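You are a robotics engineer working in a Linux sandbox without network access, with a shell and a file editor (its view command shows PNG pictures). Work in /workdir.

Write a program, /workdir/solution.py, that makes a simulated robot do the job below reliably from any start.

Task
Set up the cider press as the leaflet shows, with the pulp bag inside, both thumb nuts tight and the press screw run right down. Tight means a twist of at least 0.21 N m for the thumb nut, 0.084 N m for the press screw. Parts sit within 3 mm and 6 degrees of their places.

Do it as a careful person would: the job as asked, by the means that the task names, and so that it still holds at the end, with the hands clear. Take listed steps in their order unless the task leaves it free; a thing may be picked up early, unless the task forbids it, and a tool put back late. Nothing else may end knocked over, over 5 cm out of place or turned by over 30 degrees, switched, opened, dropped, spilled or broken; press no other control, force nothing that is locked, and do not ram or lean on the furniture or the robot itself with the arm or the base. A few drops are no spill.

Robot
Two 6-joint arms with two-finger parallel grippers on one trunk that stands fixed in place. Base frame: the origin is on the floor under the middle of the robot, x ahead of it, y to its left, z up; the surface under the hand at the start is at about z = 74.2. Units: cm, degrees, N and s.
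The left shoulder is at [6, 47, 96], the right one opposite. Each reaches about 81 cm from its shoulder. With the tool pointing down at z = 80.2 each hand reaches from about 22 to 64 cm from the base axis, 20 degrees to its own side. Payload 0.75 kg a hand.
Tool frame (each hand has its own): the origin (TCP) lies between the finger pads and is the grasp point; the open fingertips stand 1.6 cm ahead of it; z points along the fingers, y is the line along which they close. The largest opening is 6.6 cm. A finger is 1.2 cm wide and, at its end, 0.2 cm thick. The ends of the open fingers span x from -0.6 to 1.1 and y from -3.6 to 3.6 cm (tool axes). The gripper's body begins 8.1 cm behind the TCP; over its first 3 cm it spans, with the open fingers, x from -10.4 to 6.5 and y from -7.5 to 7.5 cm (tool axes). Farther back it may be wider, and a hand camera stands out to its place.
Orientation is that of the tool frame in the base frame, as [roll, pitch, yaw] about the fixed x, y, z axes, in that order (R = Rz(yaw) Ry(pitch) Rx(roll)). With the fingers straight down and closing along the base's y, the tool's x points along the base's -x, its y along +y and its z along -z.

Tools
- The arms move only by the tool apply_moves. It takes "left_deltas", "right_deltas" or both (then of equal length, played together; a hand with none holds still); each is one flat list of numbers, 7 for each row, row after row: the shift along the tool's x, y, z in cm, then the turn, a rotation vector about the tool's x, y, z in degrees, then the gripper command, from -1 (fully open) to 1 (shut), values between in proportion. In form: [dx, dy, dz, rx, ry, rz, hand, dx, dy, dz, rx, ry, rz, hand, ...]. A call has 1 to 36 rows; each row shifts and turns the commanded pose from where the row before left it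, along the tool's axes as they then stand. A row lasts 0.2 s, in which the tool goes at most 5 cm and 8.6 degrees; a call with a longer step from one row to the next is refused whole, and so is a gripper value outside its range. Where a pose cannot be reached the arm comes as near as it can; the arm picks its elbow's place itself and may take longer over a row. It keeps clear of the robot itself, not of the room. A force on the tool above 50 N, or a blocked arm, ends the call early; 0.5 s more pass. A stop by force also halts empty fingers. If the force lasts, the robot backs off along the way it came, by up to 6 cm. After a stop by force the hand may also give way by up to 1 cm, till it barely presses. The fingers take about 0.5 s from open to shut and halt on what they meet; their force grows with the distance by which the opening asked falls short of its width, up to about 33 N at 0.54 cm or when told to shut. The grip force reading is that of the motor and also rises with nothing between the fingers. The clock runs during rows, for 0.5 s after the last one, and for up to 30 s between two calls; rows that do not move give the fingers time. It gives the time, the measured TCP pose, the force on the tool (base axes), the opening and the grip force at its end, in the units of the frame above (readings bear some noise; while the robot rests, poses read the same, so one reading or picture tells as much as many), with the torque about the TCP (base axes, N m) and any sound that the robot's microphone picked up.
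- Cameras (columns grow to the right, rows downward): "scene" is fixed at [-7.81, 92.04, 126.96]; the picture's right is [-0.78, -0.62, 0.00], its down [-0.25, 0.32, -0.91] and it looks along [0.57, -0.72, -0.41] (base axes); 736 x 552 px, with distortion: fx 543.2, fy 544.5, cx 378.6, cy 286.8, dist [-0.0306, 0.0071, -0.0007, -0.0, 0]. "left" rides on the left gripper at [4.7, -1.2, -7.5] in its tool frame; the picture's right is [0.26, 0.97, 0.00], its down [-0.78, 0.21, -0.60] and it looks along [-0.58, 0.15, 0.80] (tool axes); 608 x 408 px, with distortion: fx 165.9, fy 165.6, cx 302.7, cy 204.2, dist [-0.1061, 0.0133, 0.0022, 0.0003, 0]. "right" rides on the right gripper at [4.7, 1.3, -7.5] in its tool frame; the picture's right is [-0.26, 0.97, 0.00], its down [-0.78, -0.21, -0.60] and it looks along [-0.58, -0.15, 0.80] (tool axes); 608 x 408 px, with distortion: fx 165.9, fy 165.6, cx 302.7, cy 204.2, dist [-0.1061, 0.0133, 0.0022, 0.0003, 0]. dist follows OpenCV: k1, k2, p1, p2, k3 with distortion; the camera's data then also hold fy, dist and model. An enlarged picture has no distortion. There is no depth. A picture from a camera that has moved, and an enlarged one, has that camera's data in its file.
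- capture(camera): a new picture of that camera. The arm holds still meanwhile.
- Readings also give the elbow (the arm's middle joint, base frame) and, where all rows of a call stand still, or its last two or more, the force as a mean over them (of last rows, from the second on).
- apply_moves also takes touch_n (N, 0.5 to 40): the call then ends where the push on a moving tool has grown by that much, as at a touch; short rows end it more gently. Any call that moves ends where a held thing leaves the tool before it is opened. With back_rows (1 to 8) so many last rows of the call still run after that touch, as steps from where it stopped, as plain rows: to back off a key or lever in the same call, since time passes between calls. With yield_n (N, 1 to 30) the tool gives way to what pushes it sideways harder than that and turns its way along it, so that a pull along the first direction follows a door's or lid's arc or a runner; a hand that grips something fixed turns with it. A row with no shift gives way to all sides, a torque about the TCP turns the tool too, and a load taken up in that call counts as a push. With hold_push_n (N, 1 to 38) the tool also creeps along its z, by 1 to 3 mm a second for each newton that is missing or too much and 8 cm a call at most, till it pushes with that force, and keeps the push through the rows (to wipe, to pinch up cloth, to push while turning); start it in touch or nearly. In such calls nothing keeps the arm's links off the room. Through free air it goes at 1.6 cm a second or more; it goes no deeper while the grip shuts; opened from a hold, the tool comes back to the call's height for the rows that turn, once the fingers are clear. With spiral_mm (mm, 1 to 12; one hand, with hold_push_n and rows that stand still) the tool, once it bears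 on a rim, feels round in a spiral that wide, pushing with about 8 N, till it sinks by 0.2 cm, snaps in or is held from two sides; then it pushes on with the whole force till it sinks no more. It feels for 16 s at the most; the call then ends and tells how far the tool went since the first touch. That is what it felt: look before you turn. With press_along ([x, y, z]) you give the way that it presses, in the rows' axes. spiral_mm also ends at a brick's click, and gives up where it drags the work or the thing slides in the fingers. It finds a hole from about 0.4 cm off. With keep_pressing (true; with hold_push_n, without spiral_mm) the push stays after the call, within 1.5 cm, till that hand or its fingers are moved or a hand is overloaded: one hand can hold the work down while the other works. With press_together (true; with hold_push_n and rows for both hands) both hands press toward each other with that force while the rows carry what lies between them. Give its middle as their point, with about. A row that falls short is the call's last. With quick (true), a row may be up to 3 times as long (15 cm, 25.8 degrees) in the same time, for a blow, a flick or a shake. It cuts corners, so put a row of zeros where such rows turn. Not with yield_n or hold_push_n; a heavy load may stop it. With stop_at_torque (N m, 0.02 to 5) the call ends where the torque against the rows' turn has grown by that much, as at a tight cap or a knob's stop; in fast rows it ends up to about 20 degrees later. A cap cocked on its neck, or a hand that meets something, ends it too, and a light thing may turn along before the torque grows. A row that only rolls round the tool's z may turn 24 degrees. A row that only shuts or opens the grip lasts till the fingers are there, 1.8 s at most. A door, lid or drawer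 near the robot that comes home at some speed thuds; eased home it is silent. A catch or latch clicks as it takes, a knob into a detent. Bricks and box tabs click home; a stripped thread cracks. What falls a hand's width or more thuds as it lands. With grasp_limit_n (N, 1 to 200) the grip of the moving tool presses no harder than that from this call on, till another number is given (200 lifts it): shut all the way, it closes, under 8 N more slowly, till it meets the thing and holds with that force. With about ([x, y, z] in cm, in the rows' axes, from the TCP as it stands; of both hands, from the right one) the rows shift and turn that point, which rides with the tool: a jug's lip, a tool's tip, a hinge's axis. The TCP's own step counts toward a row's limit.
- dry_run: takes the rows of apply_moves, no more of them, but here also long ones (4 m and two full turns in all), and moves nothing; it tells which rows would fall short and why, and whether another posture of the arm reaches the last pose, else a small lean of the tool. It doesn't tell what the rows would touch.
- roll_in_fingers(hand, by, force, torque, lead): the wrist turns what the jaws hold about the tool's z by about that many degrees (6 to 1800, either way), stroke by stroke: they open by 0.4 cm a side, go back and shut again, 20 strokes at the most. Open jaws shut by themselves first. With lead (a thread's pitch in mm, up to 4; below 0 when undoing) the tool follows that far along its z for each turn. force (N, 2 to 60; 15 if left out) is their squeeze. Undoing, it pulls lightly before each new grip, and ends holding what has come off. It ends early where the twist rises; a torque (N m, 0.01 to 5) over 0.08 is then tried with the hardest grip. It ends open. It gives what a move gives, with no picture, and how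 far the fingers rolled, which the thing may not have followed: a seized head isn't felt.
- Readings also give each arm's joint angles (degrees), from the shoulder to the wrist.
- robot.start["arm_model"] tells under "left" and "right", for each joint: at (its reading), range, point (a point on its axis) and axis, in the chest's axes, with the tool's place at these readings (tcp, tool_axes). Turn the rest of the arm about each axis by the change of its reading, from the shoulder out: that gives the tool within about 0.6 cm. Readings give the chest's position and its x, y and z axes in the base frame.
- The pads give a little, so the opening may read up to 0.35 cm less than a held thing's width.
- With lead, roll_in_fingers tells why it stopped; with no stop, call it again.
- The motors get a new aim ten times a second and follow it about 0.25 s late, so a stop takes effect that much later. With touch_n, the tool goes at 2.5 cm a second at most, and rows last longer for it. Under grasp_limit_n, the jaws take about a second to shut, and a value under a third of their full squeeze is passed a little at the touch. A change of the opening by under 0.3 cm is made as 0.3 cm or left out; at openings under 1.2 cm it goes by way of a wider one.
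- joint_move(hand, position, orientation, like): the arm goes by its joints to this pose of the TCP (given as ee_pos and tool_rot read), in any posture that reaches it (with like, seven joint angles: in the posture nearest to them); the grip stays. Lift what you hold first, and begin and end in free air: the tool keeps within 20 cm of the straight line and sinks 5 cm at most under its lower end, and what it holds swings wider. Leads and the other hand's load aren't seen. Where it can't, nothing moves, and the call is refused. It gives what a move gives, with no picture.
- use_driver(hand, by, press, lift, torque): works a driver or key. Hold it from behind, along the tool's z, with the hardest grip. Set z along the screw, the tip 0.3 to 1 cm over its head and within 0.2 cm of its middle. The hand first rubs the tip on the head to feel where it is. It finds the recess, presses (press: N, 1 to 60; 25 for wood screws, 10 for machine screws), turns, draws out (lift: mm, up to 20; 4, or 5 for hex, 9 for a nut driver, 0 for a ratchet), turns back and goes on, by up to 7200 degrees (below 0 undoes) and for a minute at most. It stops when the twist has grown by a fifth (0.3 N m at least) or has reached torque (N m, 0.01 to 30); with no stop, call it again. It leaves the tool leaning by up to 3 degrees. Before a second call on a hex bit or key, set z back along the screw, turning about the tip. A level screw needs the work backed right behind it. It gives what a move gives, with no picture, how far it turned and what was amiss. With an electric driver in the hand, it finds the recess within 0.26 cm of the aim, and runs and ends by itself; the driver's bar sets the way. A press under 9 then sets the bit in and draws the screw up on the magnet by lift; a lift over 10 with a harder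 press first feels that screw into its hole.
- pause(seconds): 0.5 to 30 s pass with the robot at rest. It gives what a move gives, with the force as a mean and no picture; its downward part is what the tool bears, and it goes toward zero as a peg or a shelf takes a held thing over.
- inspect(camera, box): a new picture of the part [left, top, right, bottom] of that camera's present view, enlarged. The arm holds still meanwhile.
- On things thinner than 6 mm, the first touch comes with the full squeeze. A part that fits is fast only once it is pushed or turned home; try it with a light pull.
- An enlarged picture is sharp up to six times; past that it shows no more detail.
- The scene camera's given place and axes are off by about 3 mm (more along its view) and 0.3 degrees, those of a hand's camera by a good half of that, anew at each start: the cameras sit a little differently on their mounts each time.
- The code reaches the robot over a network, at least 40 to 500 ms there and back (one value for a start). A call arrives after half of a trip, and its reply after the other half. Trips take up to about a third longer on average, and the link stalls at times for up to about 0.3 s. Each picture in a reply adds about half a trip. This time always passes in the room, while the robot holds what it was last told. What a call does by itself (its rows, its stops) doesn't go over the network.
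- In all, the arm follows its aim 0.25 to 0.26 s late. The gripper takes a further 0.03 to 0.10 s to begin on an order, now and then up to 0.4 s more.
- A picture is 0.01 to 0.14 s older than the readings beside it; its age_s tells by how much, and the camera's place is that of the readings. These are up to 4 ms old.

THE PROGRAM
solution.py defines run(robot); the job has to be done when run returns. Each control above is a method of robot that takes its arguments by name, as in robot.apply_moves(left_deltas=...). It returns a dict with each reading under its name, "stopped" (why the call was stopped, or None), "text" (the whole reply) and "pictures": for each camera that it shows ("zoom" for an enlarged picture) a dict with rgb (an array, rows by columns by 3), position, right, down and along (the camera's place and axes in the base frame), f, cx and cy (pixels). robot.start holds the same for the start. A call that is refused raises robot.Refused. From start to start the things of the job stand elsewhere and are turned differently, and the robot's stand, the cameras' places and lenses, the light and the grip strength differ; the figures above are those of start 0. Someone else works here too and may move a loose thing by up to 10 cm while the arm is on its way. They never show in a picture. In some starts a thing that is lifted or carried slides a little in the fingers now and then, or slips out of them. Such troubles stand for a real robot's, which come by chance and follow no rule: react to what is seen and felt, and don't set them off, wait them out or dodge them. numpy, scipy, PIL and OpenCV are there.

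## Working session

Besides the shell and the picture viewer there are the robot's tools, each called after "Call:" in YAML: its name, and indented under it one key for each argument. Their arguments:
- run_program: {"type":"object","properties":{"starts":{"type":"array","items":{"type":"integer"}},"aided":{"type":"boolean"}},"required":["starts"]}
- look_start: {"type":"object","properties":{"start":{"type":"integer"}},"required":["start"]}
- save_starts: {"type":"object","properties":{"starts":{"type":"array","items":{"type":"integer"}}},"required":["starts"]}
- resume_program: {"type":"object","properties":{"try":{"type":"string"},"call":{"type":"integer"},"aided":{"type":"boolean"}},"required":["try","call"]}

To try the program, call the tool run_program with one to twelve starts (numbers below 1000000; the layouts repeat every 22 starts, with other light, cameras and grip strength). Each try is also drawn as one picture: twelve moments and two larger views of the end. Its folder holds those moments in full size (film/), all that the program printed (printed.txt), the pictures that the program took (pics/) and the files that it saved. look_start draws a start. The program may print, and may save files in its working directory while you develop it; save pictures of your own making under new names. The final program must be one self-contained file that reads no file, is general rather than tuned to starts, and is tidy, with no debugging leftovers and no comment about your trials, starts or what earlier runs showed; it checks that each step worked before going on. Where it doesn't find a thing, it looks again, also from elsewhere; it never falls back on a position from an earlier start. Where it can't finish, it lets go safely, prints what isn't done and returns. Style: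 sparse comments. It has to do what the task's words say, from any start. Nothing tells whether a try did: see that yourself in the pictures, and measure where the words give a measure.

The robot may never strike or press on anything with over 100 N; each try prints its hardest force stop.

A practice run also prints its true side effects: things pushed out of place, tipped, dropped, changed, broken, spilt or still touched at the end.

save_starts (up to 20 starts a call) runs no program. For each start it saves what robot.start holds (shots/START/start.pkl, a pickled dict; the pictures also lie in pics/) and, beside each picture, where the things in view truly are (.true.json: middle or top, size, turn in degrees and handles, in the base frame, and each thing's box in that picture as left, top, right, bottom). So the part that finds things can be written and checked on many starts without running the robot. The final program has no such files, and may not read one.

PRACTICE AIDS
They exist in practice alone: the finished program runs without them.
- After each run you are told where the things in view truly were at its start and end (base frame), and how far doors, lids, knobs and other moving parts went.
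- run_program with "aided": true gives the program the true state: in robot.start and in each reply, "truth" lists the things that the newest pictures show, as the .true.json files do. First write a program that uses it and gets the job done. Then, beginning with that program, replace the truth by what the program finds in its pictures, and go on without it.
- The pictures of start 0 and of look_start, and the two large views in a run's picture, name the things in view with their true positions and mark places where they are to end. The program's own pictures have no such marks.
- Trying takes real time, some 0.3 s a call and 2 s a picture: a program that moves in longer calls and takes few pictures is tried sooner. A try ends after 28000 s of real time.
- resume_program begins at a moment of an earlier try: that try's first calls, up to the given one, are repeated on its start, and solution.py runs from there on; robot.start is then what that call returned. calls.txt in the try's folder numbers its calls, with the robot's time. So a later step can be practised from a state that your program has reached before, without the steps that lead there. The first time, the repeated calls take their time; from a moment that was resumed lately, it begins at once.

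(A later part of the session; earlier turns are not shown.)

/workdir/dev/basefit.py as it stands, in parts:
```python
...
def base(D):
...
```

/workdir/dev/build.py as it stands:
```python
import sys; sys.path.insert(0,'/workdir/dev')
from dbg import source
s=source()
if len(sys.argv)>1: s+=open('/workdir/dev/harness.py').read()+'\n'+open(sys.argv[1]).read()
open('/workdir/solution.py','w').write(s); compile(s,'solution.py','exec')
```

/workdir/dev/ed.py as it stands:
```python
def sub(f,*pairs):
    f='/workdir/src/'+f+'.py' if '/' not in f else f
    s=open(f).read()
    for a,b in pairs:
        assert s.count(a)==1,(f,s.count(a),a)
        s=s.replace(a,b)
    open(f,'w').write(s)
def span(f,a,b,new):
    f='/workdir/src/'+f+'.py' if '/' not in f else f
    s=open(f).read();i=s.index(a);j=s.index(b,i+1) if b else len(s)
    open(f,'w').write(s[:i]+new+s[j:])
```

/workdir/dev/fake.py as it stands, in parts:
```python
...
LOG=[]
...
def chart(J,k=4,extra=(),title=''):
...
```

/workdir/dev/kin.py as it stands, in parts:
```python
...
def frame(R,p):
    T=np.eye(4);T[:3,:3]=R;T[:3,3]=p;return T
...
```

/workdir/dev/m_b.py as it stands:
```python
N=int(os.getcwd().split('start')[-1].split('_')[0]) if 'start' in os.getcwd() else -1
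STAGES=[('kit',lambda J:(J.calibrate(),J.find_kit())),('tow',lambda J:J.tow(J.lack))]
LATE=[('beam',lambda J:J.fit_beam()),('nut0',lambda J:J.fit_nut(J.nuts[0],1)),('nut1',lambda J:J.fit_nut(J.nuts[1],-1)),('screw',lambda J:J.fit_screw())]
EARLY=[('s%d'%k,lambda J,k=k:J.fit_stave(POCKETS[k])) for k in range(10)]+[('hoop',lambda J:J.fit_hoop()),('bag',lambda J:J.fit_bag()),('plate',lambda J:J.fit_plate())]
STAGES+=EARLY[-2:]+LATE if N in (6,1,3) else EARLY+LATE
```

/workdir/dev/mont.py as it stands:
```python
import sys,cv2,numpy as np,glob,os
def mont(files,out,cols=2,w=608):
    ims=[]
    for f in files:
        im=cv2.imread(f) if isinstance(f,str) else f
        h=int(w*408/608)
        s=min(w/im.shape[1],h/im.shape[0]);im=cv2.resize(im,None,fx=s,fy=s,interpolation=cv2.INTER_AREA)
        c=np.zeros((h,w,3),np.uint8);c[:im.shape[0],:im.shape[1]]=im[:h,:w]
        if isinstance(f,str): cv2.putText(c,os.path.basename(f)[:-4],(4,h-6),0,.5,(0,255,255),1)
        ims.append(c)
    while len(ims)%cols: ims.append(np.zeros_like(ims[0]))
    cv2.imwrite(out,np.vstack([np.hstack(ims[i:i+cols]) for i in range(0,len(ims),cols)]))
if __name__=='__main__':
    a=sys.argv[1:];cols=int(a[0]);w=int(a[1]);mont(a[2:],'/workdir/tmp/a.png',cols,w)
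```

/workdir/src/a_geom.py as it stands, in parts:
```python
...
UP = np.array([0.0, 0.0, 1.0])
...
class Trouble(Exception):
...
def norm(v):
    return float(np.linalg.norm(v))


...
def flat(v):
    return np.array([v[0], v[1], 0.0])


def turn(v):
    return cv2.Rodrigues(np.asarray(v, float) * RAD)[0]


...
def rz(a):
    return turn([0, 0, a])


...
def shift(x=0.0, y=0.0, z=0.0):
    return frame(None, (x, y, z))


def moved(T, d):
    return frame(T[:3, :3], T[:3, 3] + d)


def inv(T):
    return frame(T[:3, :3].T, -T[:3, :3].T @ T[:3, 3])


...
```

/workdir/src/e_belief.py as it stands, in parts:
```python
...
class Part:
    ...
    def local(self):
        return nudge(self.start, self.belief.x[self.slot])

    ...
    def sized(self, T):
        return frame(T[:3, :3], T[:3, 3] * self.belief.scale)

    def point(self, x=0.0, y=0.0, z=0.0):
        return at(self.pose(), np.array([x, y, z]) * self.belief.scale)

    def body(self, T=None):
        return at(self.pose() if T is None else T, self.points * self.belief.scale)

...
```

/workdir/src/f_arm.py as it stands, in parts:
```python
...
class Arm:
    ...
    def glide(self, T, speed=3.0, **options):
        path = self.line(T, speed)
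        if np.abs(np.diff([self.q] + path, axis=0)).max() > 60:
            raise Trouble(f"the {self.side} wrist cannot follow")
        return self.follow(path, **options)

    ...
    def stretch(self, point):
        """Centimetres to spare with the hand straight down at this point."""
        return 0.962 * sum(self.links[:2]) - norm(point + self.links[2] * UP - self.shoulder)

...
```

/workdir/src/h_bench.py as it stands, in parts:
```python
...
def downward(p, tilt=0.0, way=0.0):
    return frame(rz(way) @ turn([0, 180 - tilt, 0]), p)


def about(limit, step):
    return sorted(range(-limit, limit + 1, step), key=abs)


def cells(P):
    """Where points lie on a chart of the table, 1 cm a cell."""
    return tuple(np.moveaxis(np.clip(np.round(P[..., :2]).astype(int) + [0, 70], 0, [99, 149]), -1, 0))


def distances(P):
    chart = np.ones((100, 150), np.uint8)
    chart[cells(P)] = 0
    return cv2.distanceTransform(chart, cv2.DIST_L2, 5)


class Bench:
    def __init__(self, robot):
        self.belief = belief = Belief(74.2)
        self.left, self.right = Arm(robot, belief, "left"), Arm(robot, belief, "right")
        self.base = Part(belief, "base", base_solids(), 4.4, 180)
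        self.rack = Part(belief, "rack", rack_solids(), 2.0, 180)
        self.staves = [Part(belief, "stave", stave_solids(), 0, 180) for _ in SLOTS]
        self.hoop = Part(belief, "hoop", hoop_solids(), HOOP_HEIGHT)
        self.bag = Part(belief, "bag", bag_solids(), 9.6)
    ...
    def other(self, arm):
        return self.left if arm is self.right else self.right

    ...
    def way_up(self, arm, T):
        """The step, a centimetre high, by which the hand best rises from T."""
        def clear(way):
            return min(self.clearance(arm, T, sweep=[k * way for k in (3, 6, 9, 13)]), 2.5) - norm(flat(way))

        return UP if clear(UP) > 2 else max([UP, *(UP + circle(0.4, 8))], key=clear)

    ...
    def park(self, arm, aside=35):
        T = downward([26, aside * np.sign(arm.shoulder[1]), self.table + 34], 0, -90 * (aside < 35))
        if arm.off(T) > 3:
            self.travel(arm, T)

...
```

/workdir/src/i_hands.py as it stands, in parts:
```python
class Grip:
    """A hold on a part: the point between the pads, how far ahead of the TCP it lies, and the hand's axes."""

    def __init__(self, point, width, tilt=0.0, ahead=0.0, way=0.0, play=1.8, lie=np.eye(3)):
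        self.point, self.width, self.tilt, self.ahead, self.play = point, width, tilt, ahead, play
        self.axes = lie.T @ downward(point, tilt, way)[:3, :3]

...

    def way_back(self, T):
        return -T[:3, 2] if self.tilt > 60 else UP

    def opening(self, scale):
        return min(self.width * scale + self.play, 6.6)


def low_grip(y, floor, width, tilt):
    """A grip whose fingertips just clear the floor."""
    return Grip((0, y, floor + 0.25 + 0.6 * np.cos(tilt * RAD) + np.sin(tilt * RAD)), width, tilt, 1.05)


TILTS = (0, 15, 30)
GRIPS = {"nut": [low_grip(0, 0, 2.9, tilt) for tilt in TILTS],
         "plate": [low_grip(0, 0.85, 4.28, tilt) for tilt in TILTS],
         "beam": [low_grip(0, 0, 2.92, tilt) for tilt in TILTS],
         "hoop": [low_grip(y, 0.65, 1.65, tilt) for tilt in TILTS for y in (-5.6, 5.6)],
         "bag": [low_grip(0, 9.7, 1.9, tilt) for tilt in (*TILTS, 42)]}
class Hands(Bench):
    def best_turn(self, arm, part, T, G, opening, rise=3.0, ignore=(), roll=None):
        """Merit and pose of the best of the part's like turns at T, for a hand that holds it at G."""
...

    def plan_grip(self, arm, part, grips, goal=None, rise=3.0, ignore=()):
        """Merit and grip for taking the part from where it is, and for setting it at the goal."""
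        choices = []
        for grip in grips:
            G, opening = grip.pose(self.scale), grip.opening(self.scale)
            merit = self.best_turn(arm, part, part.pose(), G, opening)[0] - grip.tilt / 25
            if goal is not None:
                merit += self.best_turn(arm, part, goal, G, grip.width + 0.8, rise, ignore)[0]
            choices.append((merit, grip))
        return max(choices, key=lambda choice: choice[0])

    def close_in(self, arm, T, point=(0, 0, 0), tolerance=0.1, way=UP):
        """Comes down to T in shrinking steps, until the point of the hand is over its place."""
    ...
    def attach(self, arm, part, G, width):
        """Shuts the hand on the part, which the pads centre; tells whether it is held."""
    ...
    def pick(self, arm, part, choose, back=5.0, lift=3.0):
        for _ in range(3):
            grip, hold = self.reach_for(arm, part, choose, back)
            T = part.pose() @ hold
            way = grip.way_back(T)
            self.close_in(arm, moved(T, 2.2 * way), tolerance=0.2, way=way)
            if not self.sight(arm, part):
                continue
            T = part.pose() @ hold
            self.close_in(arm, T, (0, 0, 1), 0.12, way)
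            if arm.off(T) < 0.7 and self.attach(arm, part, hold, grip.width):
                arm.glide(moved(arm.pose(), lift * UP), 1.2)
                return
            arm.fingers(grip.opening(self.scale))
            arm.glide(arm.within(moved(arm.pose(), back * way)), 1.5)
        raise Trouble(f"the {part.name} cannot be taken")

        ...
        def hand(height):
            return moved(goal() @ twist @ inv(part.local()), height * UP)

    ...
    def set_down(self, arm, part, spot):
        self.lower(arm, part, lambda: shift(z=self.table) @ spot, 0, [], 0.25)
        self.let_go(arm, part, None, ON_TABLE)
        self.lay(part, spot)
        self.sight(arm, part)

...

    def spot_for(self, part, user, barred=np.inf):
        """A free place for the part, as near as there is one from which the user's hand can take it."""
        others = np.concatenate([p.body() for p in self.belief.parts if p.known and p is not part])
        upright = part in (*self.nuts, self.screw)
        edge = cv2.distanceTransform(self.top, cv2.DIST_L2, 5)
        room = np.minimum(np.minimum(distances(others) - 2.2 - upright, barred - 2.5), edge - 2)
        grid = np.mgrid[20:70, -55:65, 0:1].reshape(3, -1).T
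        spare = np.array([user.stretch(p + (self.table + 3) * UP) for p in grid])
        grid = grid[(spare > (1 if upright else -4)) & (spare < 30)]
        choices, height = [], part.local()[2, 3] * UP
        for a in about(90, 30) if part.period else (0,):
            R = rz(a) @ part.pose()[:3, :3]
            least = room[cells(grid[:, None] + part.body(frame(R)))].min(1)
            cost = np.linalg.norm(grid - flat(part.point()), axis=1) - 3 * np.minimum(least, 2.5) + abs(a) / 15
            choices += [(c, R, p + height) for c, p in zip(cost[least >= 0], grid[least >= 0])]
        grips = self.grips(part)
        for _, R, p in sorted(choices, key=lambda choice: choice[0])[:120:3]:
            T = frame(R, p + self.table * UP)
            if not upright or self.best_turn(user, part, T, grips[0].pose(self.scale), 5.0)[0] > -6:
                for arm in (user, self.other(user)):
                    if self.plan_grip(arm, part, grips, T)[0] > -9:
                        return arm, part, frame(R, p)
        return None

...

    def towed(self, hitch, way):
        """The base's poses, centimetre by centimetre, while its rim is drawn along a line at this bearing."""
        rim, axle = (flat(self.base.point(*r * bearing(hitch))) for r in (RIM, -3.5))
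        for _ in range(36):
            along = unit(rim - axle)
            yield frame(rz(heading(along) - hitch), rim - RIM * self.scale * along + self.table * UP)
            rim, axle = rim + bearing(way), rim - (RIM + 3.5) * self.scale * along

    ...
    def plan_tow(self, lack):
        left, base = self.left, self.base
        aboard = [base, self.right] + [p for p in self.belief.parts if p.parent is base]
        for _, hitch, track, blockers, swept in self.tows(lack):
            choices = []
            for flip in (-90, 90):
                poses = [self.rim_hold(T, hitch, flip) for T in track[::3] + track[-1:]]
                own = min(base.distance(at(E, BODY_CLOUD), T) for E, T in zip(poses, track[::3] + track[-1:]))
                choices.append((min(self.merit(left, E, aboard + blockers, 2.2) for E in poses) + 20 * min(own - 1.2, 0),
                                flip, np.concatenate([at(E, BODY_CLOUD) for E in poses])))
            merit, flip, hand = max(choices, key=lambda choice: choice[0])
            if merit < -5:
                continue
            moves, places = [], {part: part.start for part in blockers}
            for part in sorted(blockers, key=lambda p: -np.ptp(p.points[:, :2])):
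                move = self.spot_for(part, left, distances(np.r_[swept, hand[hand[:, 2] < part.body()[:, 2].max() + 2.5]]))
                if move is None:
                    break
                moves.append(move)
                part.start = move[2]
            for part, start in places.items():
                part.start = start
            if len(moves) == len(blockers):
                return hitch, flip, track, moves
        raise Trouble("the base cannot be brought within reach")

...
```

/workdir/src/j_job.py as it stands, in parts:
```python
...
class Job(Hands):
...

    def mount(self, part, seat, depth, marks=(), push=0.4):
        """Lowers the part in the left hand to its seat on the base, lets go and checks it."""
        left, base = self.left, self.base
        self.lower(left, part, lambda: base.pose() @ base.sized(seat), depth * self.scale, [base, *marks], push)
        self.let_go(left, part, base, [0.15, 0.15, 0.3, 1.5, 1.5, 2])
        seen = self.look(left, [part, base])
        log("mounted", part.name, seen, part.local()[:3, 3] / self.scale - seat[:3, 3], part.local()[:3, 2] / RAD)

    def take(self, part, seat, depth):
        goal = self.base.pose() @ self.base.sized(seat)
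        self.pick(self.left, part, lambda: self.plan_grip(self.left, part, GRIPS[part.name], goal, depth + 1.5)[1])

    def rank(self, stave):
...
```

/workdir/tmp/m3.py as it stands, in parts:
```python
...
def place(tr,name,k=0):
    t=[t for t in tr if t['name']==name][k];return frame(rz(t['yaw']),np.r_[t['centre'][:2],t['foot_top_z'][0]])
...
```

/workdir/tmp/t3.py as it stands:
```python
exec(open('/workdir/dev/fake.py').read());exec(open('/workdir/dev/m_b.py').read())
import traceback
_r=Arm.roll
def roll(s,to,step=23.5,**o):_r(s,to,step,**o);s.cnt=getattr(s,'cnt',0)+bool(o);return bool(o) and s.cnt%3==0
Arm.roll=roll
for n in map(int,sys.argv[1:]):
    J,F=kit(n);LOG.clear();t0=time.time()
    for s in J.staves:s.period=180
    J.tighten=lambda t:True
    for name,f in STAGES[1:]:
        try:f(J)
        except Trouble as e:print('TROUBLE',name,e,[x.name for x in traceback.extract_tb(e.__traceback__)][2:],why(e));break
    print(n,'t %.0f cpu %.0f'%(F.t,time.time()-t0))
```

View /workdir/tmp/a.png

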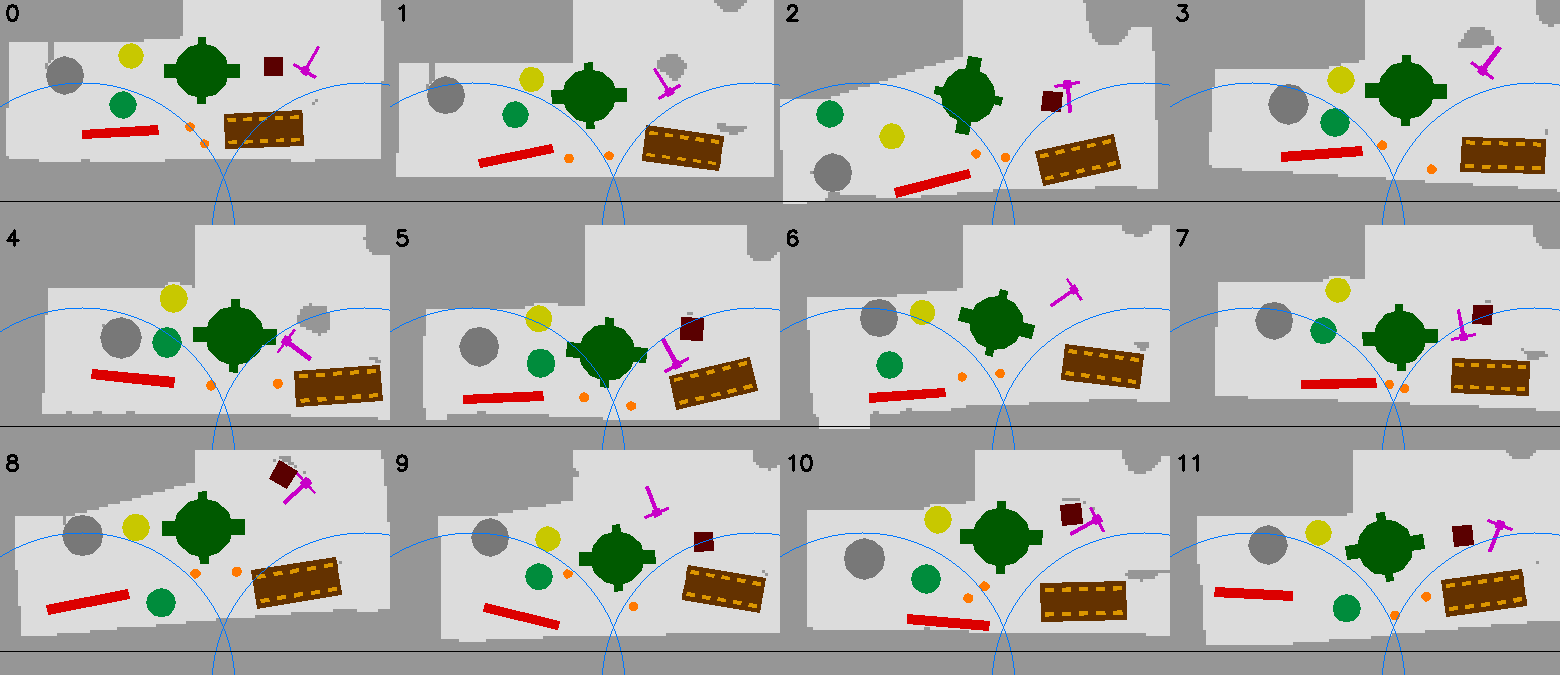

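```bash
cd /workdir && export OMP_NUM_THREADS=1 OPENBLAS_NUM_THREADS=1 && python3 - <<'EOF'
import sys;sys.path.insert(0,'/workdir/dev')
from ed import *
span('i_hands','    def __init__(self, point, width','    def way_back','''    def __init__(self, point, width, tilt=0.0, ahead=0.0, way=0.0, play=1.8, lie=np.eye(3), lean=0.0):
        self.point, self.width, self.tilt, self.ahead, self.play = point, width, tilt, ahead, play
        self.axes = lie.T @ downward(point, tilt, way)[:3, :3]
        self.lean = shift(z=ahead) @ frame(turn([lean, 0, 0])) @ shift(z=-ahead)
        self.cost = tilt / 25 + abs(lean) / 3

    def pose(self, scale):
        return frame(self.axes, np.multiply(self.point, scale)) @ shift(z=-self.ahead) @ self.lean

''')
sub('i_hands',('''GRIPS = {"nut": [low_grip(0, 0, 2.9, tilt) for tilt in TILTS],''','''GRIPS = {"nut": [low_grip(0, 0, 2.9, tilt) for tilt in (*TILTS, 40)],'''),
('''"beam": [low_grip(0, 0, 2.92, tilt) for tilt in TILTS],''','''"beam": [low_grip(0, 0, 2.92, tilt) for tilt in TILTS]
         + [Grip((0, 0, 1.15), 2.92, ahead=1.05, play=1.2, lean=lean) for lean in (-11, 11)],'''),
("[0] - grip.tilt / 25","[0] - grip.cost"),
('''self.attach(arm, part, hold, grip.width):
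                arm.glide(moved(arm.pose(), lift * UP), 1.2)''','''self.attach(arm, part, hold @ inv(grip.lean), grip.width):
                arm.glide(moved(arm.pose(), lift * (self.way_up(arm, arm.pose()) if loose else UP)), 1.2)'''),
('''            T = part.pose() @ hold
            self.close_in(arm, T, (0, 0, 1), 0.12, way)''','''            T, loose = part.pose() @ hold, part.parent is None
            self.close_in(arm, T, (0, 0, 1), 0.12, way)'''),
("move = self.spot_for(part, left, distances(","move = self.spot_for(part, left, GRIPS[part.name], distances("))
span('i_hands','    def spot_for(','    def towed(','''    def spot_for(self, part, user, wanted, barred=np.inf):
        """The arm that can lay the part on a free place from which the user takes it by a wanted grip, and that place."""
        others = np.concatenate([p.body() for p in self.belief.parts if p.known and p is not part])
        edge = cv2.distanceTransform(self.top, cv2.DIST_L2, 5)
        room = np.minimum(np.minimum(distances(others) - 2.2, barred - 2.5), edge - 2)
        grid = np.mgrid[24:70, -55:65, 0:1].reshape(3, -1).T
        spare = np.array([user.stretch(p + (self.table + 3) * UP) for p in grid])
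        within = (spare > 1 - max(grip.tilt for grip in wanted) / 4) & (spare < 30)
        grid, spare = grid[within], spare[within]
        choices, height = [], part.local()[2, 3] * UP
        for a in about(90, 30) if part.period else (0,):
            R = rz(a) @ part.pose()[:3, :3]
            least = room[cells(grid[:, None] + part.body(frame(R)))].min(1)
            cost = (np.linalg.norm(grid - flat(part.point()), axis=1) - 3 * np.minimum(least, 2.5)
                    - 1.2 * np.minimum(spare, 4) + abs(a) / 15)
            choices += [(c, a, R, p + height) for c, p in zip(cost[least >= 0], grid[least >= 0])]
        movers = [(arm, [grip for grip in self.grips(part) if self.plan_grip(arm, part, [grip])[0] > -7])
                  for arm in (user, self.other(user))]
        tried = []
        for _, a, R, p in sorted(choices, key=lambda choice: choice[0]):
            if len(tried) < 40 and all(norm(p - q) > 2.5 or a != b for b, q in tried):
                tried.append((a, p))
                T = frame(R, p + self.table * UP)
                for arm, grips in movers:
                    if self.can_hold(arm, part, T, grips) and self.can_hold(user, part, T, wanted):
                        return arm, part, frame(R, p)
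        return None

    def can_hold(self, arm, part, T, grips):
        return any(self.best_turn(arm, part, T, grip.pose(self.scale), grip.opening(self.scale),
                                  ignore=self.belief.arms)[0] > -4 for grip in grips)

    def shift_part(self, arm, part, spot):
        self.park(self.other(arm))
        self.pick(arm, part, lambda: self.plan_grip(arm, part, self.grips(part), moved(spot, self.table * UP))[1])
        self.set_down(arm, part, spot)

    def bring(self, part, user, wanted, barred=np.inf):
        """Lays the part where the user can take it by one of wanted(), by way of a place between the arms if need be."""
        for _ in range(2):
            move = self.spot_for(part, user, wanted(), barred)
            if move:
                return self.shift_part(*move)
            move = self.spot_for(part, user, self.grips(part))
            if move:
                self.shift_part(*move)
        raise Trouble(f"the {part.name} cannot be brought within reach")

    def fetch(self, arm, part, wanted):
        if not self.can_hold(arm, part, part.pose(), wanted()):
            self.bring(part, arm, wanted)
        self.park(self.other(arm))
        self.pick(arm, part, lambda: self.plan_grip(arm, part, wanted())[1])

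''')
sub('i_hands',("merit = self.best_turn(arm, part, part.pose(), G, opening)[0] - grip.cost","merit = self.best_turn(arm, part, part.pose(), G, opening, ignore=self.belief.arms)[0] - grip.cost"),
("goal=None, rise=3.0, ignore=()):","goal=None, rise=3.0):"),("grip.width + 0.8, rise, ignore)[0]","grip.width + 0.8, rise, self.belief.arms)[0]"))
sub('j_job',('''    def mount(self''','''    def lay_aside(self, nut):
        """Moves the nut out of the middle of the table, where the press is to stand."""
        if nut.point()[1] < 32:
            middle = np.mgrid[0:100, -70:34, 0:1].reshape(3, -1).T
            self.bring(nut, self.left, lambda: GRIPS["nut"][:1], distances(middle))

    def mount(self'''))
sub('/workdir/dev/m_b.py',("('tow',","('aside',lambda J:[J.lay_aside(n) for n in sorted(J.nuts,key=lambda n:-n.point()[1])]),('tow',"))
sub('/workdir/tmp/t3.py',("    print(n,","""        if name=='tow':cv2.imwrite(f'/workdir/tmp/c{n:02d}.png',chart(J,3,title=str(n)));print(n,'tow t %.0f cpu %.0f'%(F.t,time.time()-t0),[l[1] for l in LOG if l[0]=='grip'])
    print(n,"""))
EOF
rm -f tmp/c??.png; python3 tmp/t3.py 2 3 7 0 1 5 & python3 tmp/t3.py 6 9 4 10 8 11; wait; python3 dev/build.py dev/m_b.py; python3 dev/mont.py 4 390 tmp/c??.png
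```

```text
2 tow t 101 cpu 6 ['nut', 'nut']
2 t 1133 cpu 37
3 tow t 190 cpu 9 ['nut', 'nut', 'beam', 'plate', 'bag']
TROUBLE bag no clear way for the left arm ['fit_bag', 'mount', 'lower', 'travel'] best -0.9
 start [30. -9. 90.] arm 2.8/2.8 room 23 [-66.  46.  50.  -3.  68.  16.]
 end [ 39.  12. 103.] hoop 2.4/2.4 room 51 [-45.  13.  78.  -2.  73.  11.]
 mid [ 33.  -3. 105.] base 0.4/0.4 room 12 minroom 6
3 t 863 cpu 38
7 tow t 130 cpu 8 ['nut', 'nut', 'beam']
7 t 1156 cpu 40
0 tow t 158 cpu 7 ['nut', 'nut', 'beam', 'plate']
0 t 1175 cpu 32
1 tow t 97 cpu 4 ['nut', 'nut']
1 t 1157 cpu 31
6 tow t 96 cpu 5 ['nut', 'nut']
6 t 1148 cpu 33
9 tow t 129 cpu 7 ['nut', 'nut', 'plate']
9 t 1187 cpu 53
4 tow t 177 cpu 9 ['nut', 'nut', 'beam', 'plate']
4 t 1215 cpu 36
10 tow t 158 cpu 7 ['nut', 'nut', 'beam', 'plate']
10 t 1199 cpu 31
8 tow t 129 cpu 6 ['nut', 'nut', 'plate']
8 t 1160 cpu 29
11 tow t 136 cpu 7 ['nut', 'nut', 'plate']
11 t 1146 cpu 31
Traceback (most recent call last):
  File "/workdir/tmp/t3.py", line 11, in <module>
    try:f(J)
        ~^^^
  File "<string>", line 2, in <lambda>
  File "<string>", line 1666, in lay_aside
  File "<string>", line 1522, in bring
  File "<string>", line 1498, in spot_for
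  File "<string>", line 1326, in plan_grip
  File "<string>", line 1316, in best_turn
  File "<string>", line 1093, in merit
  File "<string>", line 719, in joints_for
  File "<string>", line 719, in <genexpr>
  File "<string>", line 714, in seat
AttributeError: 'Arm' object has no attribute 'foot'. Did you mean: 'robot'?
```

View /workdir/tmp/a.png

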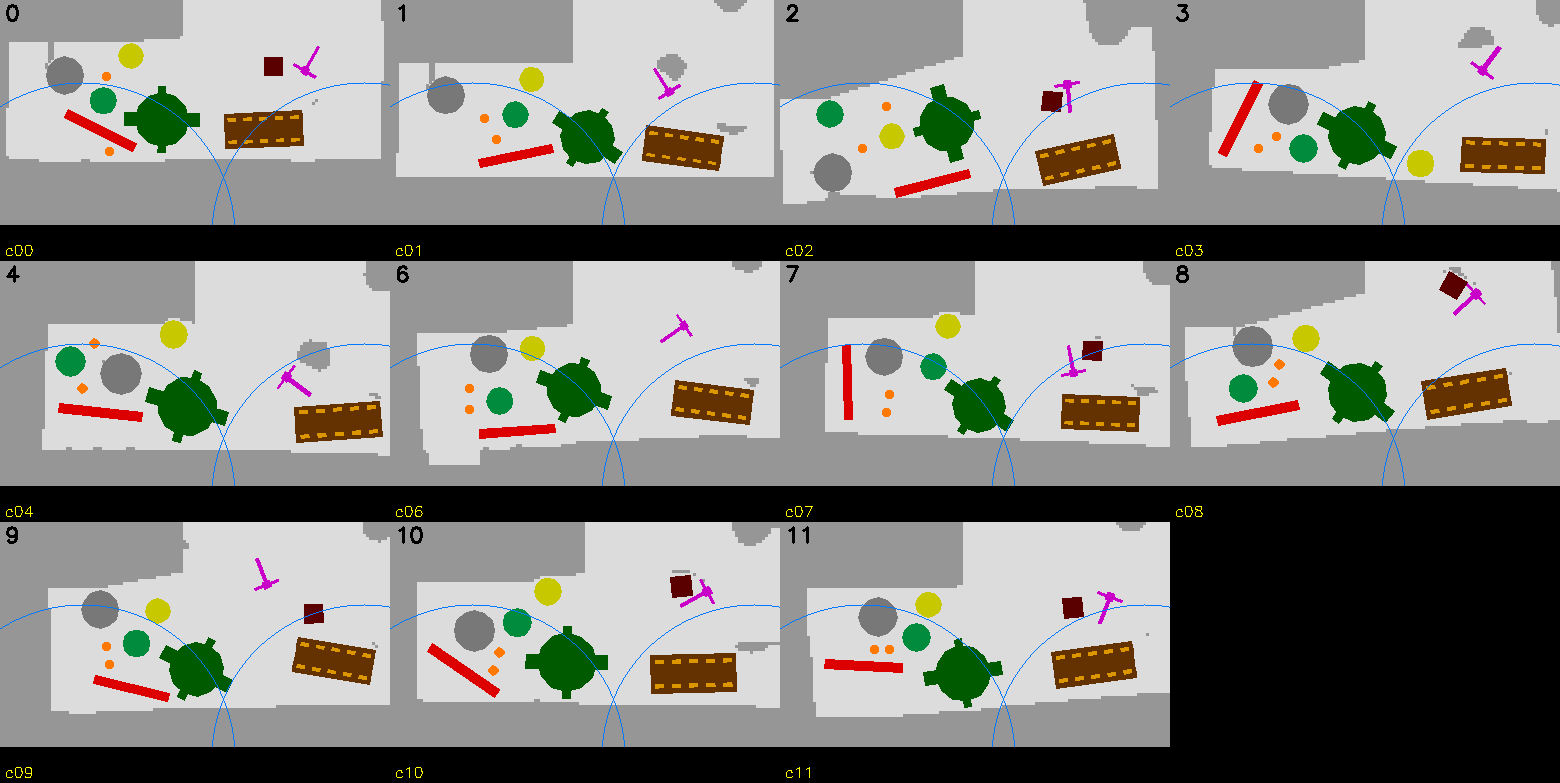

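```bash
cd /workdir && export OMP_NUM_THREADS=1 OPENBLAS_NUM_THREADS=1 && python3 - <<'EOF'
import sys;sys.path.insert(0,'/workdir/dev')
from ed import *
sub('i_hands',('''                move = self.spot_for(part, left, GRIPS[part.name], distances(np.r_[swept, hand[hand[:, 2] < part.body()[:, 2].max() + 2.5]]))
''','''                barred = np.r_[swept, hand[hand[:, 2] < part.body()[:, 2].max() + 2.5], right_of(0)]
                move = self.spot_for(part, left, GRIPS[part.name], distances(barred))
'''))
sub('h_bench',('''class Bench:''','''def right_of(y):
    return np.mgrid[0:100, -70:y, 0:1].reshape(3, -1).T


class Bench:'''))
sub('j_job',('''            middle = np.mgrid[0:100, -70:34, 0:1].reshape(3, -1).T
''',''),("distances(middle)","distances(right_of(34))"),
('''        goal = self.base.pose() @ self.base.sized(seat)
        self.pick(''','''        goal = self.base.pose() @ self.base.sized(seat)
        self.park(self.right)
        self.pick('''))
EOF
python3 tmp/t3.py 3; python3 dev/build.py dev/m_b.py; rm -rf runs/00[2-9]_*/ob runs/01[01]_*/ob
```

```text
3 tow t 185 cpu 9 ['nut', 'nut', 'beam', 'plate', 'bag']
3 t 1253 cpu 37
```

Call:
run_program:
  starts: [0,1,2,3,4,5,6,9]
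  aided: true

```text
start 0: the program ran to its end; ended at 126 s after 69 calls; force stops 0; side effects: none; picture: runs/018_start0/film.png
truly, at the start (base frame, cm): press base middle [60.3, 6.2, 83.4], turned -91.0 degrees; oak stave middle [37.2, -3.8, 80.8], turned -89.0 degrees; oak stave middle [37.3, -9.1, 80.8], turned -89.0 degrees; oak stave middle [37.4, -14.3, 80.8], turned -89.0 degrees; oak stave middle [37.5, -19.6, 80.8], turned -89.0 degrees; oak stave middle [37.7, -24.9, 80.8], turned -89.0 degrees; oak stave middle [44.7, -3.6, 80.8], turned -89.0 degrees; oak stave middle [44.8, -8.9, 80.8], turned -89.0 degrees; oak stave middle [44.9, -14.2, 80.8], turned -89.0 degrees; oak stave middle [45.1, -19.4, 80.8], turned -89.0 degrees; oak stave middle [45.2, -24.7, 80.8], turned -89.0 degrees; top hoop middle [60.3, 52.0, 75.1], turned 32.0 degrees; pulp bag middle [66.6, 29.7, 80.0], turned -49.0 degrees; pressing plate middle [50.4, 32.7, 75.6], turned 7.0 degrees; crossbeam middle [41.3, 33.7, 75.1], turned -88.0 degrees; thumb nut middle [42.4, 10.6, 74.9], turned 137.0 degrees
truly, at the end (base frame, cm): press base middle [60.3, 6.2, 83.4], turned -91.0 degrees; oak stave middle [37.2, -3.8, 80.8], turned -89.0 degrees; oak stave middle [37.3, -9.1, 80.8], turned -89.0 degrees; oak stave middle [37.4, -14.3, 80.8], turned -89.0 degrees; oak stave middle [37.5, -19.6, 80.8], turned -89.0 degrees; oak stave middle [37.7, -24.9, 80.8], turned -89.0 degrees; oak stave middle [44.7, -3.6, 80.8], turned -89.0 degrees; oak stave middle [44.8, -8.9, 80.8], turned -89.0 degrees; oak stave middle [44.9, -14.2, 80.8], turned -89.0 degrees; oak stave middle [45.1, -19.4, 80.8], turned -89.0 degrees; oak stave middle [45.2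, -24.7, 80.8], turned -89.0 degrees; top hoop middle [60.3, 52.0, 75.1], turned 32.0 degrees; pulp bag middle [66.6, 29.7, 80.0], turned -49.0 degrees; pressing plate middle [50.4, 32.7, 75.6], turned 7.0 degrees; crossbeam middle [41.3, 33.7, 75.1], turned -88.0 degrees; thumb nut middle [42.4, 10.6, 74.9], turned 137.0 degrees
TROUBLE kit Trouble('the rack is not to be found')

start 1: the program ran to its end; ended at 132 s after 65 calls; force stops 0; side effects: none; picture: runs/018_start1/film.png
truly, at the start (base frame, cm): press base middle [52.5, 7.9, 82.4], turned -89.0 degrees; oak stave middle [33.3, -12.5, 79.9], turned -98.0 degrees; oak stave middle [32.6, -17.7, 79.9], turned -98.0 degrees; oak stave middle [31.9, -22.8, 79.9], turned -98.0 degrees; oak stave middle [31.2, -28.0, 79.9], turned -98.0 degrees; oak stave middle [30.5, -33.1, 79.9], turned -98.0 degrees; oak stave middle [40.7, -13.5, 79.9], turned -98.0 degrees; oak stave middle [40.0, -18.7, 79.9], turned -98.0 degrees; oak stave middle [39.3, -23.8, 79.9], turned -98.0 degrees; oak stave middle [38.6, -29.0, 79.9], turned -98.0 degrees; oak stave middle [37.9, -34.1, 79.9], turned -98.0 degrees; top hoop middle [53.6, 55.7, 74.3], turned 44.0 degrees; pulp bag middle [58.7, 27.2, 79.1], turned -85.0 degrees; pressing plate middle [47.2, 32.5, 74.7], turned 85.0 degrees; crossbeam middle [33.4, 32.3, 74.3], turned 102.0 degrees; thumb nut middle [32.3, 14.9, 74.1], turned -19.0 degrees
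truly, at the end (base frame, cm): press base middle [52.5, 7.9, 82.4], turned -89.0 degrees; oak stave middle [33.3, -12.5, 79.9], turned -98.0 degrees; oak stave middle [32.6, -17.7, 79.9], turned -98.0 degrees; oak stave middle [31.9, -22.8, 79.9], turned -98.0 degrees; oak stave middle [31.2, -28.0, 79.9], turned -98.0 degrees; oak stave middle [30.5, -33.1, 79.9], turned -98.0 degrees; oak stave middle [40.7, -13.5, 79.9], turned -98.0 degrees; oak stave middle [40.0, -18.7, 79.9], turned -98.0 degrees; oak stave middle [39.3, -23.8, 79.9], turned -98.0 degrees; oak stave middle [38.6, -29.0, 79.9], turned -98.0 degrees; oak stave middle [37.9, -34.1, 79.9], turned -98.0 degrees; top hoop middle [53.6, 55.7, 74.3], turned 44.0 degrees; pulp bag middle [58.7, 27.2, 79.1], turned -85.0 degrees; pressing plate middle [47.2, 32.5, 74.7], turned 85.0 degrees; crossbeam middle [33.4, 32.3, 74.3], turned 102.0 degrees; thumb nut middle [32.3, 14.9, 74.1], turned -19.0 degrees
TROUBLE kit Trouble('the rack is not to be found')

start 2: the program ran to its end; ended at 1212 s after 693 calls; force stops 0; side effects: cp nut1 is still touched; picture: runs/018_start2/film.png
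truly, at the start (base frame, cm): press base middle [51.8, 10.3, 83.3], turned -10.0 degrees; oak stave middle [24.3, -15.6, 80.7], turned -78.0 degrees; oak stave middle [25.4, -20.9, 80.7], turned -78.0 degrees; oak stave middle [26.5, -26.1, 80.7], turned -78.0 degrees; oak stave middle [27.6, -31.3, 80.7], turned -78.0 degrees; oak stave middle [28.7, -36.6, 80.7], turned -78.0 degrees; oak stave middle [31.8, -14.1, 80.7], turned -78.0 degrees; oak stave middle [32.9, -19.3, 80.7], turned -78.0 degrees; oak stave middle [34.0, -24.5, 80.7], turned -78.0 degrees; oak stave middle [35.1, -29.8, 80.7], turned -78.0 degrees; oak stave middle [36.2, -35.0, 80.7], turned -78.0 degrees; top hoop middle [26.8, 56.7, 74.9], turned 154.0 degrees; pulp bag middle [38.7, 36.7, 79.9], turned 176.0 degrees; pressing plate middle [46.5, 57.5, 75.3], turned 9.0 degrees; crossbeam middle [22.9, 23.2, 74.9], turned -76.0 degrees; thumb nut middle [31.3, -1.0, 74.7], turned 18.0 degrees
truly, at the end (base frame, cm): press base middle [42.8, 17.7, 83.3], turned 8.0 degrees; oak stave middle [39.1, 22.2, 82.2], turned 44.0 degrees; oak stave middle [45.2, 23.1, 82.2], turned -28.0 degrees; oak stave middle [47.9, 17.5, 82.2], turned -100.0 degrees; oak stave middle [43.5, 13.3, 82.2], turned -172.0 degrees; oak stave middle [38.1, 16.2, 82.2], turned -64.0 degrees; oak stave middle [37.5, 19.3, 82.2], turned -100.0 degrees; oak stave middle [42.0, 23.6, 82.2], turned 8.0 degrees; oak stave middle [47.5, 20.7, 82.2], turned -64.0 degrees; oak stave middle [46.4, 14.7, 82.2], turned -136.0 degrees; oak stave middle [40.2, 13.9, 82.2], turned 152.0 degrees; top hoop middle [42.8, 18.6, 87.3], turned 48.0 degrees; pulp bag middle [42.9, 18.4, 82.4], turned 146.0 degrees; pressing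 plate middle [42.9, 18.5, 87.7], turned -64.0 degrees; crossbeam middle [42.8, 18.5, 90.6], turned 8.0 degrees; thumb nut middle [31.9, 16.8, 94.0], turned 140.0 degrees
TROUBLE nut0 Trouble('the nut does not go in')

start 3: the program ran to its end; ended at 136 s after 78 calls; force stops 0; side effects: none; picture: runs/018_start3/film.png
truly, at the start (base frame, cm): press base middle [54.2, -3.7, 84.6], turned -90.0 degrees; oak stave middle [30.3, -25.0, 81.9], turned -91.0 degrees; oak stave middle [30.2, -30.6, 81.9], turned -91.0 degrees; oak stave middle [30.0, -36.1, 81.9], turned -91.0 degrees; oak stave middle [29.9, -41.7, 81.9], turned -91.0 degrees; oak stave middle [29.7, -47.3, 81.9], turned -91.0 degrees; oak stave middle [38.3, -25.2, 81.9], turned -91.0 degrees; oak stave middle [38.1, -30.8, 81.9], turned -91.0 degrees; oak stave middle [38.0, -36.3, 81.9], turned -91.0 degrees; oak stave middle [37.9, -41.9, 81.9], turned -91.0 degrees; oak stave middle [37.7, -47.5, 81.9], turned -91.0 degrees; top hoop middle [50.4, 35.6, 75.9], turned 144.0 degrees; pulp bag middle [58.9, 18.1, 81.0], turned -170.0 degrees; pressing plate middle [44.5, 19.7, 76.3], turned 173.0 degrees; crossbeam middle [33.9, 24.2, 75.9], turned -86.0 degrees; thumb nut middle [36.7, 4.1, 75.6], turned -29.0 degrees
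truly, at the end (base frame, cm): press base middle [54.2, -3.7, 84.6], turned -90.0 degrees; oak stave middle [30.3, -25.0, 81.9], turned -91.0 degrees; oak stave middle [38.3, -25.2, 81.9], turned -91.0 degrees; oak stave middle [38.1, -30.8, 81.9], turned -91.0 degrees; oak stave middle [38.0, -36.3, 81.9], turned -91.0 degrees; top hoop middle [50.4, 35.6, 75.9], turned 144.0 degrees; pulp bag middle [58.9, 18.1, 81.0], turned -170.0 degrees; pressing plate middle [44.5, 19.7, 76.3], turned 173.0 degrees; crossbeam middle [33.9, 24.2, 75.9], turned -86.0 degrees; thumb nut middle [36.7, 4.1, 75.6], turned -29.0 degrees; thumb nut middle [28.8, -12.4, 75.6], turned 63.0 degrees; press screw middle [65.2, -31.7, 76.0], turned -103.0 degrees; screw holder middle [68.8, -25.9, 76.9], turned -112.0 degrees; clay plant pot middle [81.3, -52.1, 81.9], turned -94.0 degrees; draining block middle [34.0, -36.2, 76.3], turned -91.0 degrees
TROUBLE kit Trouble('the rack is not to be found')

start 4: the program ran to its end; ended at 121 s after 70 calls; force stops 0; side effects: none; picture: runs/018_start4/film.png
truly, at the start (base frame, cm): press base middle [46.7, -2.8, 84.7], turned -91.0 degrees; oak stave middle [26.7, -26.6, 82.0], turned -85.0 degrees; oak stave middle [27.2, -32.4, 82.0], turned -85.0 degrees; oak stave middle [27.7, -38.1, 82.0], turned -85.0 degrees; oak stave middle [28.2, -43.8, 82.0], turned -85.0 degrees; oak stave middle [28.7, -49.5, 82.0], turned -85.0 degrees; oak stave middle [34.9, -26.0, 82.0], turned -85.0 degrees; oak stave middle [35.4, -31.7, 82.0], turned -85.0 degrees; oak stave middle [35.8, -37.4, 82.0], turned -85.0 degrees; oak stave middle [36.3, -43.1, 82.0], turned -85.0 degrees; oak stave middle [36.8, -48.8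, 82.0], turned -85.0 degrees; top hoop middle [46.6, 34.9, 75.8], turned 5.0 degrees; pulp bag middle [59.6, 17.7, 81.1], turned -82.0 degrees; pressing plate middle [45.3, 19.5, 76.3], turned -93.0 degrees; crossbeam middle [33.1, 30.6, 75.8], turned 85.0 degrees; thumb nut middle [31.0, 4.8, 75.5], turned -114.0 degrees
truly, at the end (base frame, cm): press base middle [46.7, -2.8, 84.7], turned -91.0 degrees; oak stave middle [26.7, -26.6, 82.0], turned -85.0 degrees; oak stave middle [27.2, -32.4, 82.0], turned -85.0 degrees; oak stave middle [27.7, -38.1, 82.0], turned -85.0 degrees; oak stave middle [28.2, -43.8, 82.0], turned -85.0 degrees; oak stave middle [28.7, -49.5, 82.0], turned -85.0 degrees; oak stave middle [34.9, -26.0, 82.0], turned -85.0 degrees; oak stave middle [35.4, -31.7, 82.0], turned -85.0 degrees; oak stave middle [35.8, -37.4, 82.0], turned -85.0 degrees; oak stave middle [36.3, -43.1, 82.0], turned -85.0 degrees; oak stave middle [36.8, -48.8, 82.0], turned -85.0 degrees; top hoop middle [46.6, 34.9, 75.8], turned 5.0 degrees; pulp bag middle [59.6, 17.7, 81.1], turned -82.0 degrees; pressing plate middle [45.3, 19.5, 76.3], turned -93.0 degrees; crossbeam middle [33.1, 30.6, 75.8], turned 85.0 degrees; thumb nut middle [31.0, 4.8, 75.5], turned -114.0 degrees
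TROUBLE kit Trouble('the rack is not to be found')

start 5: the program ran to its end; ended at 145 s after 74 calls; force stops 0; side effects: none; picture: runs/018_start5/film.png
truly, at the start (base frame, cm): press base middle [42.0, 2.3, 83.1], turned -95.0 degrees; oak stave middle [26.6, -23.2, 80.4], turned -77.0 degrees; oak stave middle [27.9, -28.6, 80.4], turned -77.0 degrees; oak stave middle [29.1, -34.0, 80.4], turned -77.0 degrees; oak stave middle [30.4, -39.4, 80.4], turned -77.0 degrees; oak stave middle [31.6, -44.7, 80.4], turned -77.0 degrees; oak stave middle [34.3, -21.4, 80.4], turned -77.0 degrees; oak stave middle [35.6, -26.8, 80.4], turned -77.0 degrees; oak stave middle [36.8, -32.2, 80.4], turned -77.0 degrees; oak stave middle [38.1, -37.6, 80.4], turned -77.0 degrees; oak stave middle [39.3, -43.0, 80.4], turned -77.0 degrees; top hoop middle [44.8, 45.0, 74.4], turned -153.0 degrees; pulp bag middle [54.1, 25.0, 79.6], turned -54.0 degrees; pressing plate middle [39.8, 23.9, 74.9], turned -113.0 degrees; crossbeam middle [28.0, 36.8, 74.4], turned 92.0 degrees; thumb nut middle [27.8, 9.9, 74.2], turned -16.0 degrees
truly, at the end (base frame, cm): press base middle [42.0, 2.3, 83.1], turned -95.0 degrees; oak stave middle [26.6, -23.2, 80.4], turned -77.0 degrees; oak stave middle [27.9, -28.6, 80.4], turned -77.0 degrees; oak stave middle [29.1, -34.0, 80.4], turned -77.0 degrees; oak stave middle [30.4, -39.4, 80.4], turned -77.0 degrees; oak stave middle [31.6, -44.7, 80.4], turned -77.0 degrees; oak stave middle [34.3, -21.4, 80.4], turned -77.0 degrees; oak stave middle [35.6, -26.8, 80.4], turned -77.0 degrees; oak stave middle [36.8, -32.2, 80.4], turned -77.0 degrees; oak stave middle [38.1, -37.6, 80.4], turned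 -77.0 degrees; oak stave middle [39.3, -43.0, 80.4], turned -77.0 degrees; top hoop middle [44.8, 45.0, 74.4], turned -153.0 degrees; pulp bag middle [54.1, 25.0, 79.6], turned -54.0 degrees; pressing plate middle [39.8, 23.9, 74.9], turned -113.0 degrees; crossbeam middle [28.0, 36.8, 74.4], turned 92.0 degrees; thumb nut middle [27.8, 9.9, 74.2], turned -16.0 degrees
TROUBLE kit Trouble('the rack is not to be found')

start 6: the program ran to its end; ended at 139 s after 68 calls; force stops 0; side effects: none; picture: runs/018_start6/film.png
truly, at the start (base frame, cm): press base middle [51.4, 2.2, 82.7], turned -104.0 degrees; oak stave middle [35.1, -22.6, 80.1], turned -97.0 degrees; oak stave middle [34.4, -27.8, 80.1], turned -97.0 degrees; oak stave middle [33.7, -32.9, 80.1], turned -97.0 degrees; oak stave middle [33.0, -38.1, 80.1], turned -97.0 degrees; oak stave middle [32.4, -43.3, 80.1], turned -97.0 degrees; oak stave middle [42.5, -23.6, 80.1], turned -97.0 degrees; oak stave middle [41.8, -28.7, 80.1], turned -97.0 degrees; oak stave middle [41.1, -33.9, 80.1], turned -97.0 degrees; oak stave middle [40.4, -39.1, 80.1], turned -97.0 degrees; oak stave middle [39.8, -44.3, 80.1], turned -97.0 degrees; top hoop middle [54.2, 41.3, 74.5], turned 59.0 degrees; pulp bag middle [56.0, 26.7, 79.3], turned -90.0 degrees; pressing plate middle [38.8, 37.8, 74.9], turned 94.0 degrees; crossbeam middle [28.5, 31.9, 74.5], turned -86.0 degrees; thumb nut middle [34.3, 13.6, 74.3], turned -140.0 degrees
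truly, at the end (base frame, cm): press base middle [51.4, 2.2, 82.7], turned -104.0 degrees; oak stave middle [35.1, -22.6, 80.1], turned -97.0 degrees; oak stave middle [34.4, -27.8, 80.1], turned -97.0 degrees; oak stave middle [33.7, -32.9, 80.1], turned -97.0 degrees; oak stave middle [33.0, -38.1, 80.1], turned -97.0 degrees; oak stave middle [32.4, -43.3, 80.1], turned -97.0 degrees; oak stave middle [42.5, -23.6, 80.1], turned -97.0 degrees; oak stave middle [41.8, -28.7, 80.1], turned -97.0 degrees; oak stave middle [41.1, -33.9, 80.1], turned -97.0 degrees; oak stave middle [40.4, -39.1, 80.1], turned -97.0 degrees; oak stave middle [39.8, -44.3, 80.1], turned -97.0 degrees; top hoop middle [54.2, 41.3, 74.5], turned 59.0 degrees; pulp bag middle [56.0, 26.7, 79.3], turned -90.0 degrees; pressing plate middle [38.8, 37.8, 74.9], turned 94.0 degrees; crossbeam middle [28.5, 31.9, 74.5], turned -86.0 degrees; thumb nut middle [34.3, 13.6, 74.3], turned -140.0 degrees
TROUBLE kit Trouble('the rack is not to be found')

start 9: the program ran to its end; ended at 316 s after 176 calls; force stops 0; side effects: none; picture: runs/018_start9/film.png
truly, at the start (base frame, cm): press base middle [49.8, -1.4, 82.5], turned 92.0 degrees; oak stave middle [36.9, -26.0, 79.9], turned -100.0 degrees; oak stave middle [35.9, -31.2, 79.9], turned -100.0 degrees; oak stave middle [35.0, -36.4, 79.9], turned -100.0 degrees; oak stave middle [34.0, -41.6, 79.9], turned -100.0 degrees; oak stave middle [33.1, -46.8, 79.9], turned -100.0 degrees; oak stave middle [44.3, -27.4, 79.9], turned -100.0 degrees; oak stave middle [43.3, -32.6, 79.9], turned -100.0 degrees; oak stave middle [42.4, -37.8, 79.9], turned -100.0 degrees; oak stave middle [41.5, -43.0, 79.9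], turned -100.0 degrees; oak stave middle [40.5, -48.2, 79.9], turned -100.0 degrees; top hoop middle [56.1, 41.1, 74.2], turned 13.0 degrees; pulp bag middle [55.5, 21.8, 79.1], turned -63.0 degrees; pressing plate middle [43.1, 24.7, 74.6], turned 96.0 degrees; crossbeam middle [29.9, 30.6, 74.2], turned -104.0 degrees; thumb nut middle [43.7, 15.3, 74.0], turned -44.0 degrees
truly, at the end (base frame, cm): press base middle [37.1, 9.5, 82.5], turned 70.0 degrees; oak stave middle [36.9, -26.0, 79.9], turned -100.0 degrees; oak stave middle [35.9, -31.2, 79.9], turned -100.0 degrees; oak stave middle [35.0, -36.4, 79.9], turned -100.0 degrees; oak stave middle [34.0, -41.6, 79.9], turned -100.0 degrees; oak stave middle [33.1, -46.8, 79.9], turned -100.0 degrees; oak stave middle [44.3, -27.4, 79.9], turned -100.0 degrees; oak stave middle [43.3, -32.6, 79.9], turned -100.0 degrees; oak stave middle [42.4, -37.8, 79.9], turned -100.0 degrees; oak stave middle [41.5, -43.0, 79.9], turned -100.0 degrees; oak stave middle [40.5, -48.2, 79.9], turned -100.0 degrees; top hoop middle [56.1, 41.1, 74.2], turned 13.0 degrees; pulp bag middle [55.5, 21.8, 79.1], turned -63.0 degrees; pressing plate middle [44.8, 29.0, 74.6], turned 137.0 degrees; crossbeam middle [29.9, 30.6, 74.2], turned -104.0 degrees; thumb nut middle [43.8, 39.1, 74.0], turned -65.0 degrees
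TROUBLE s0 Trouble('the right hand cannot get at the stave')
```

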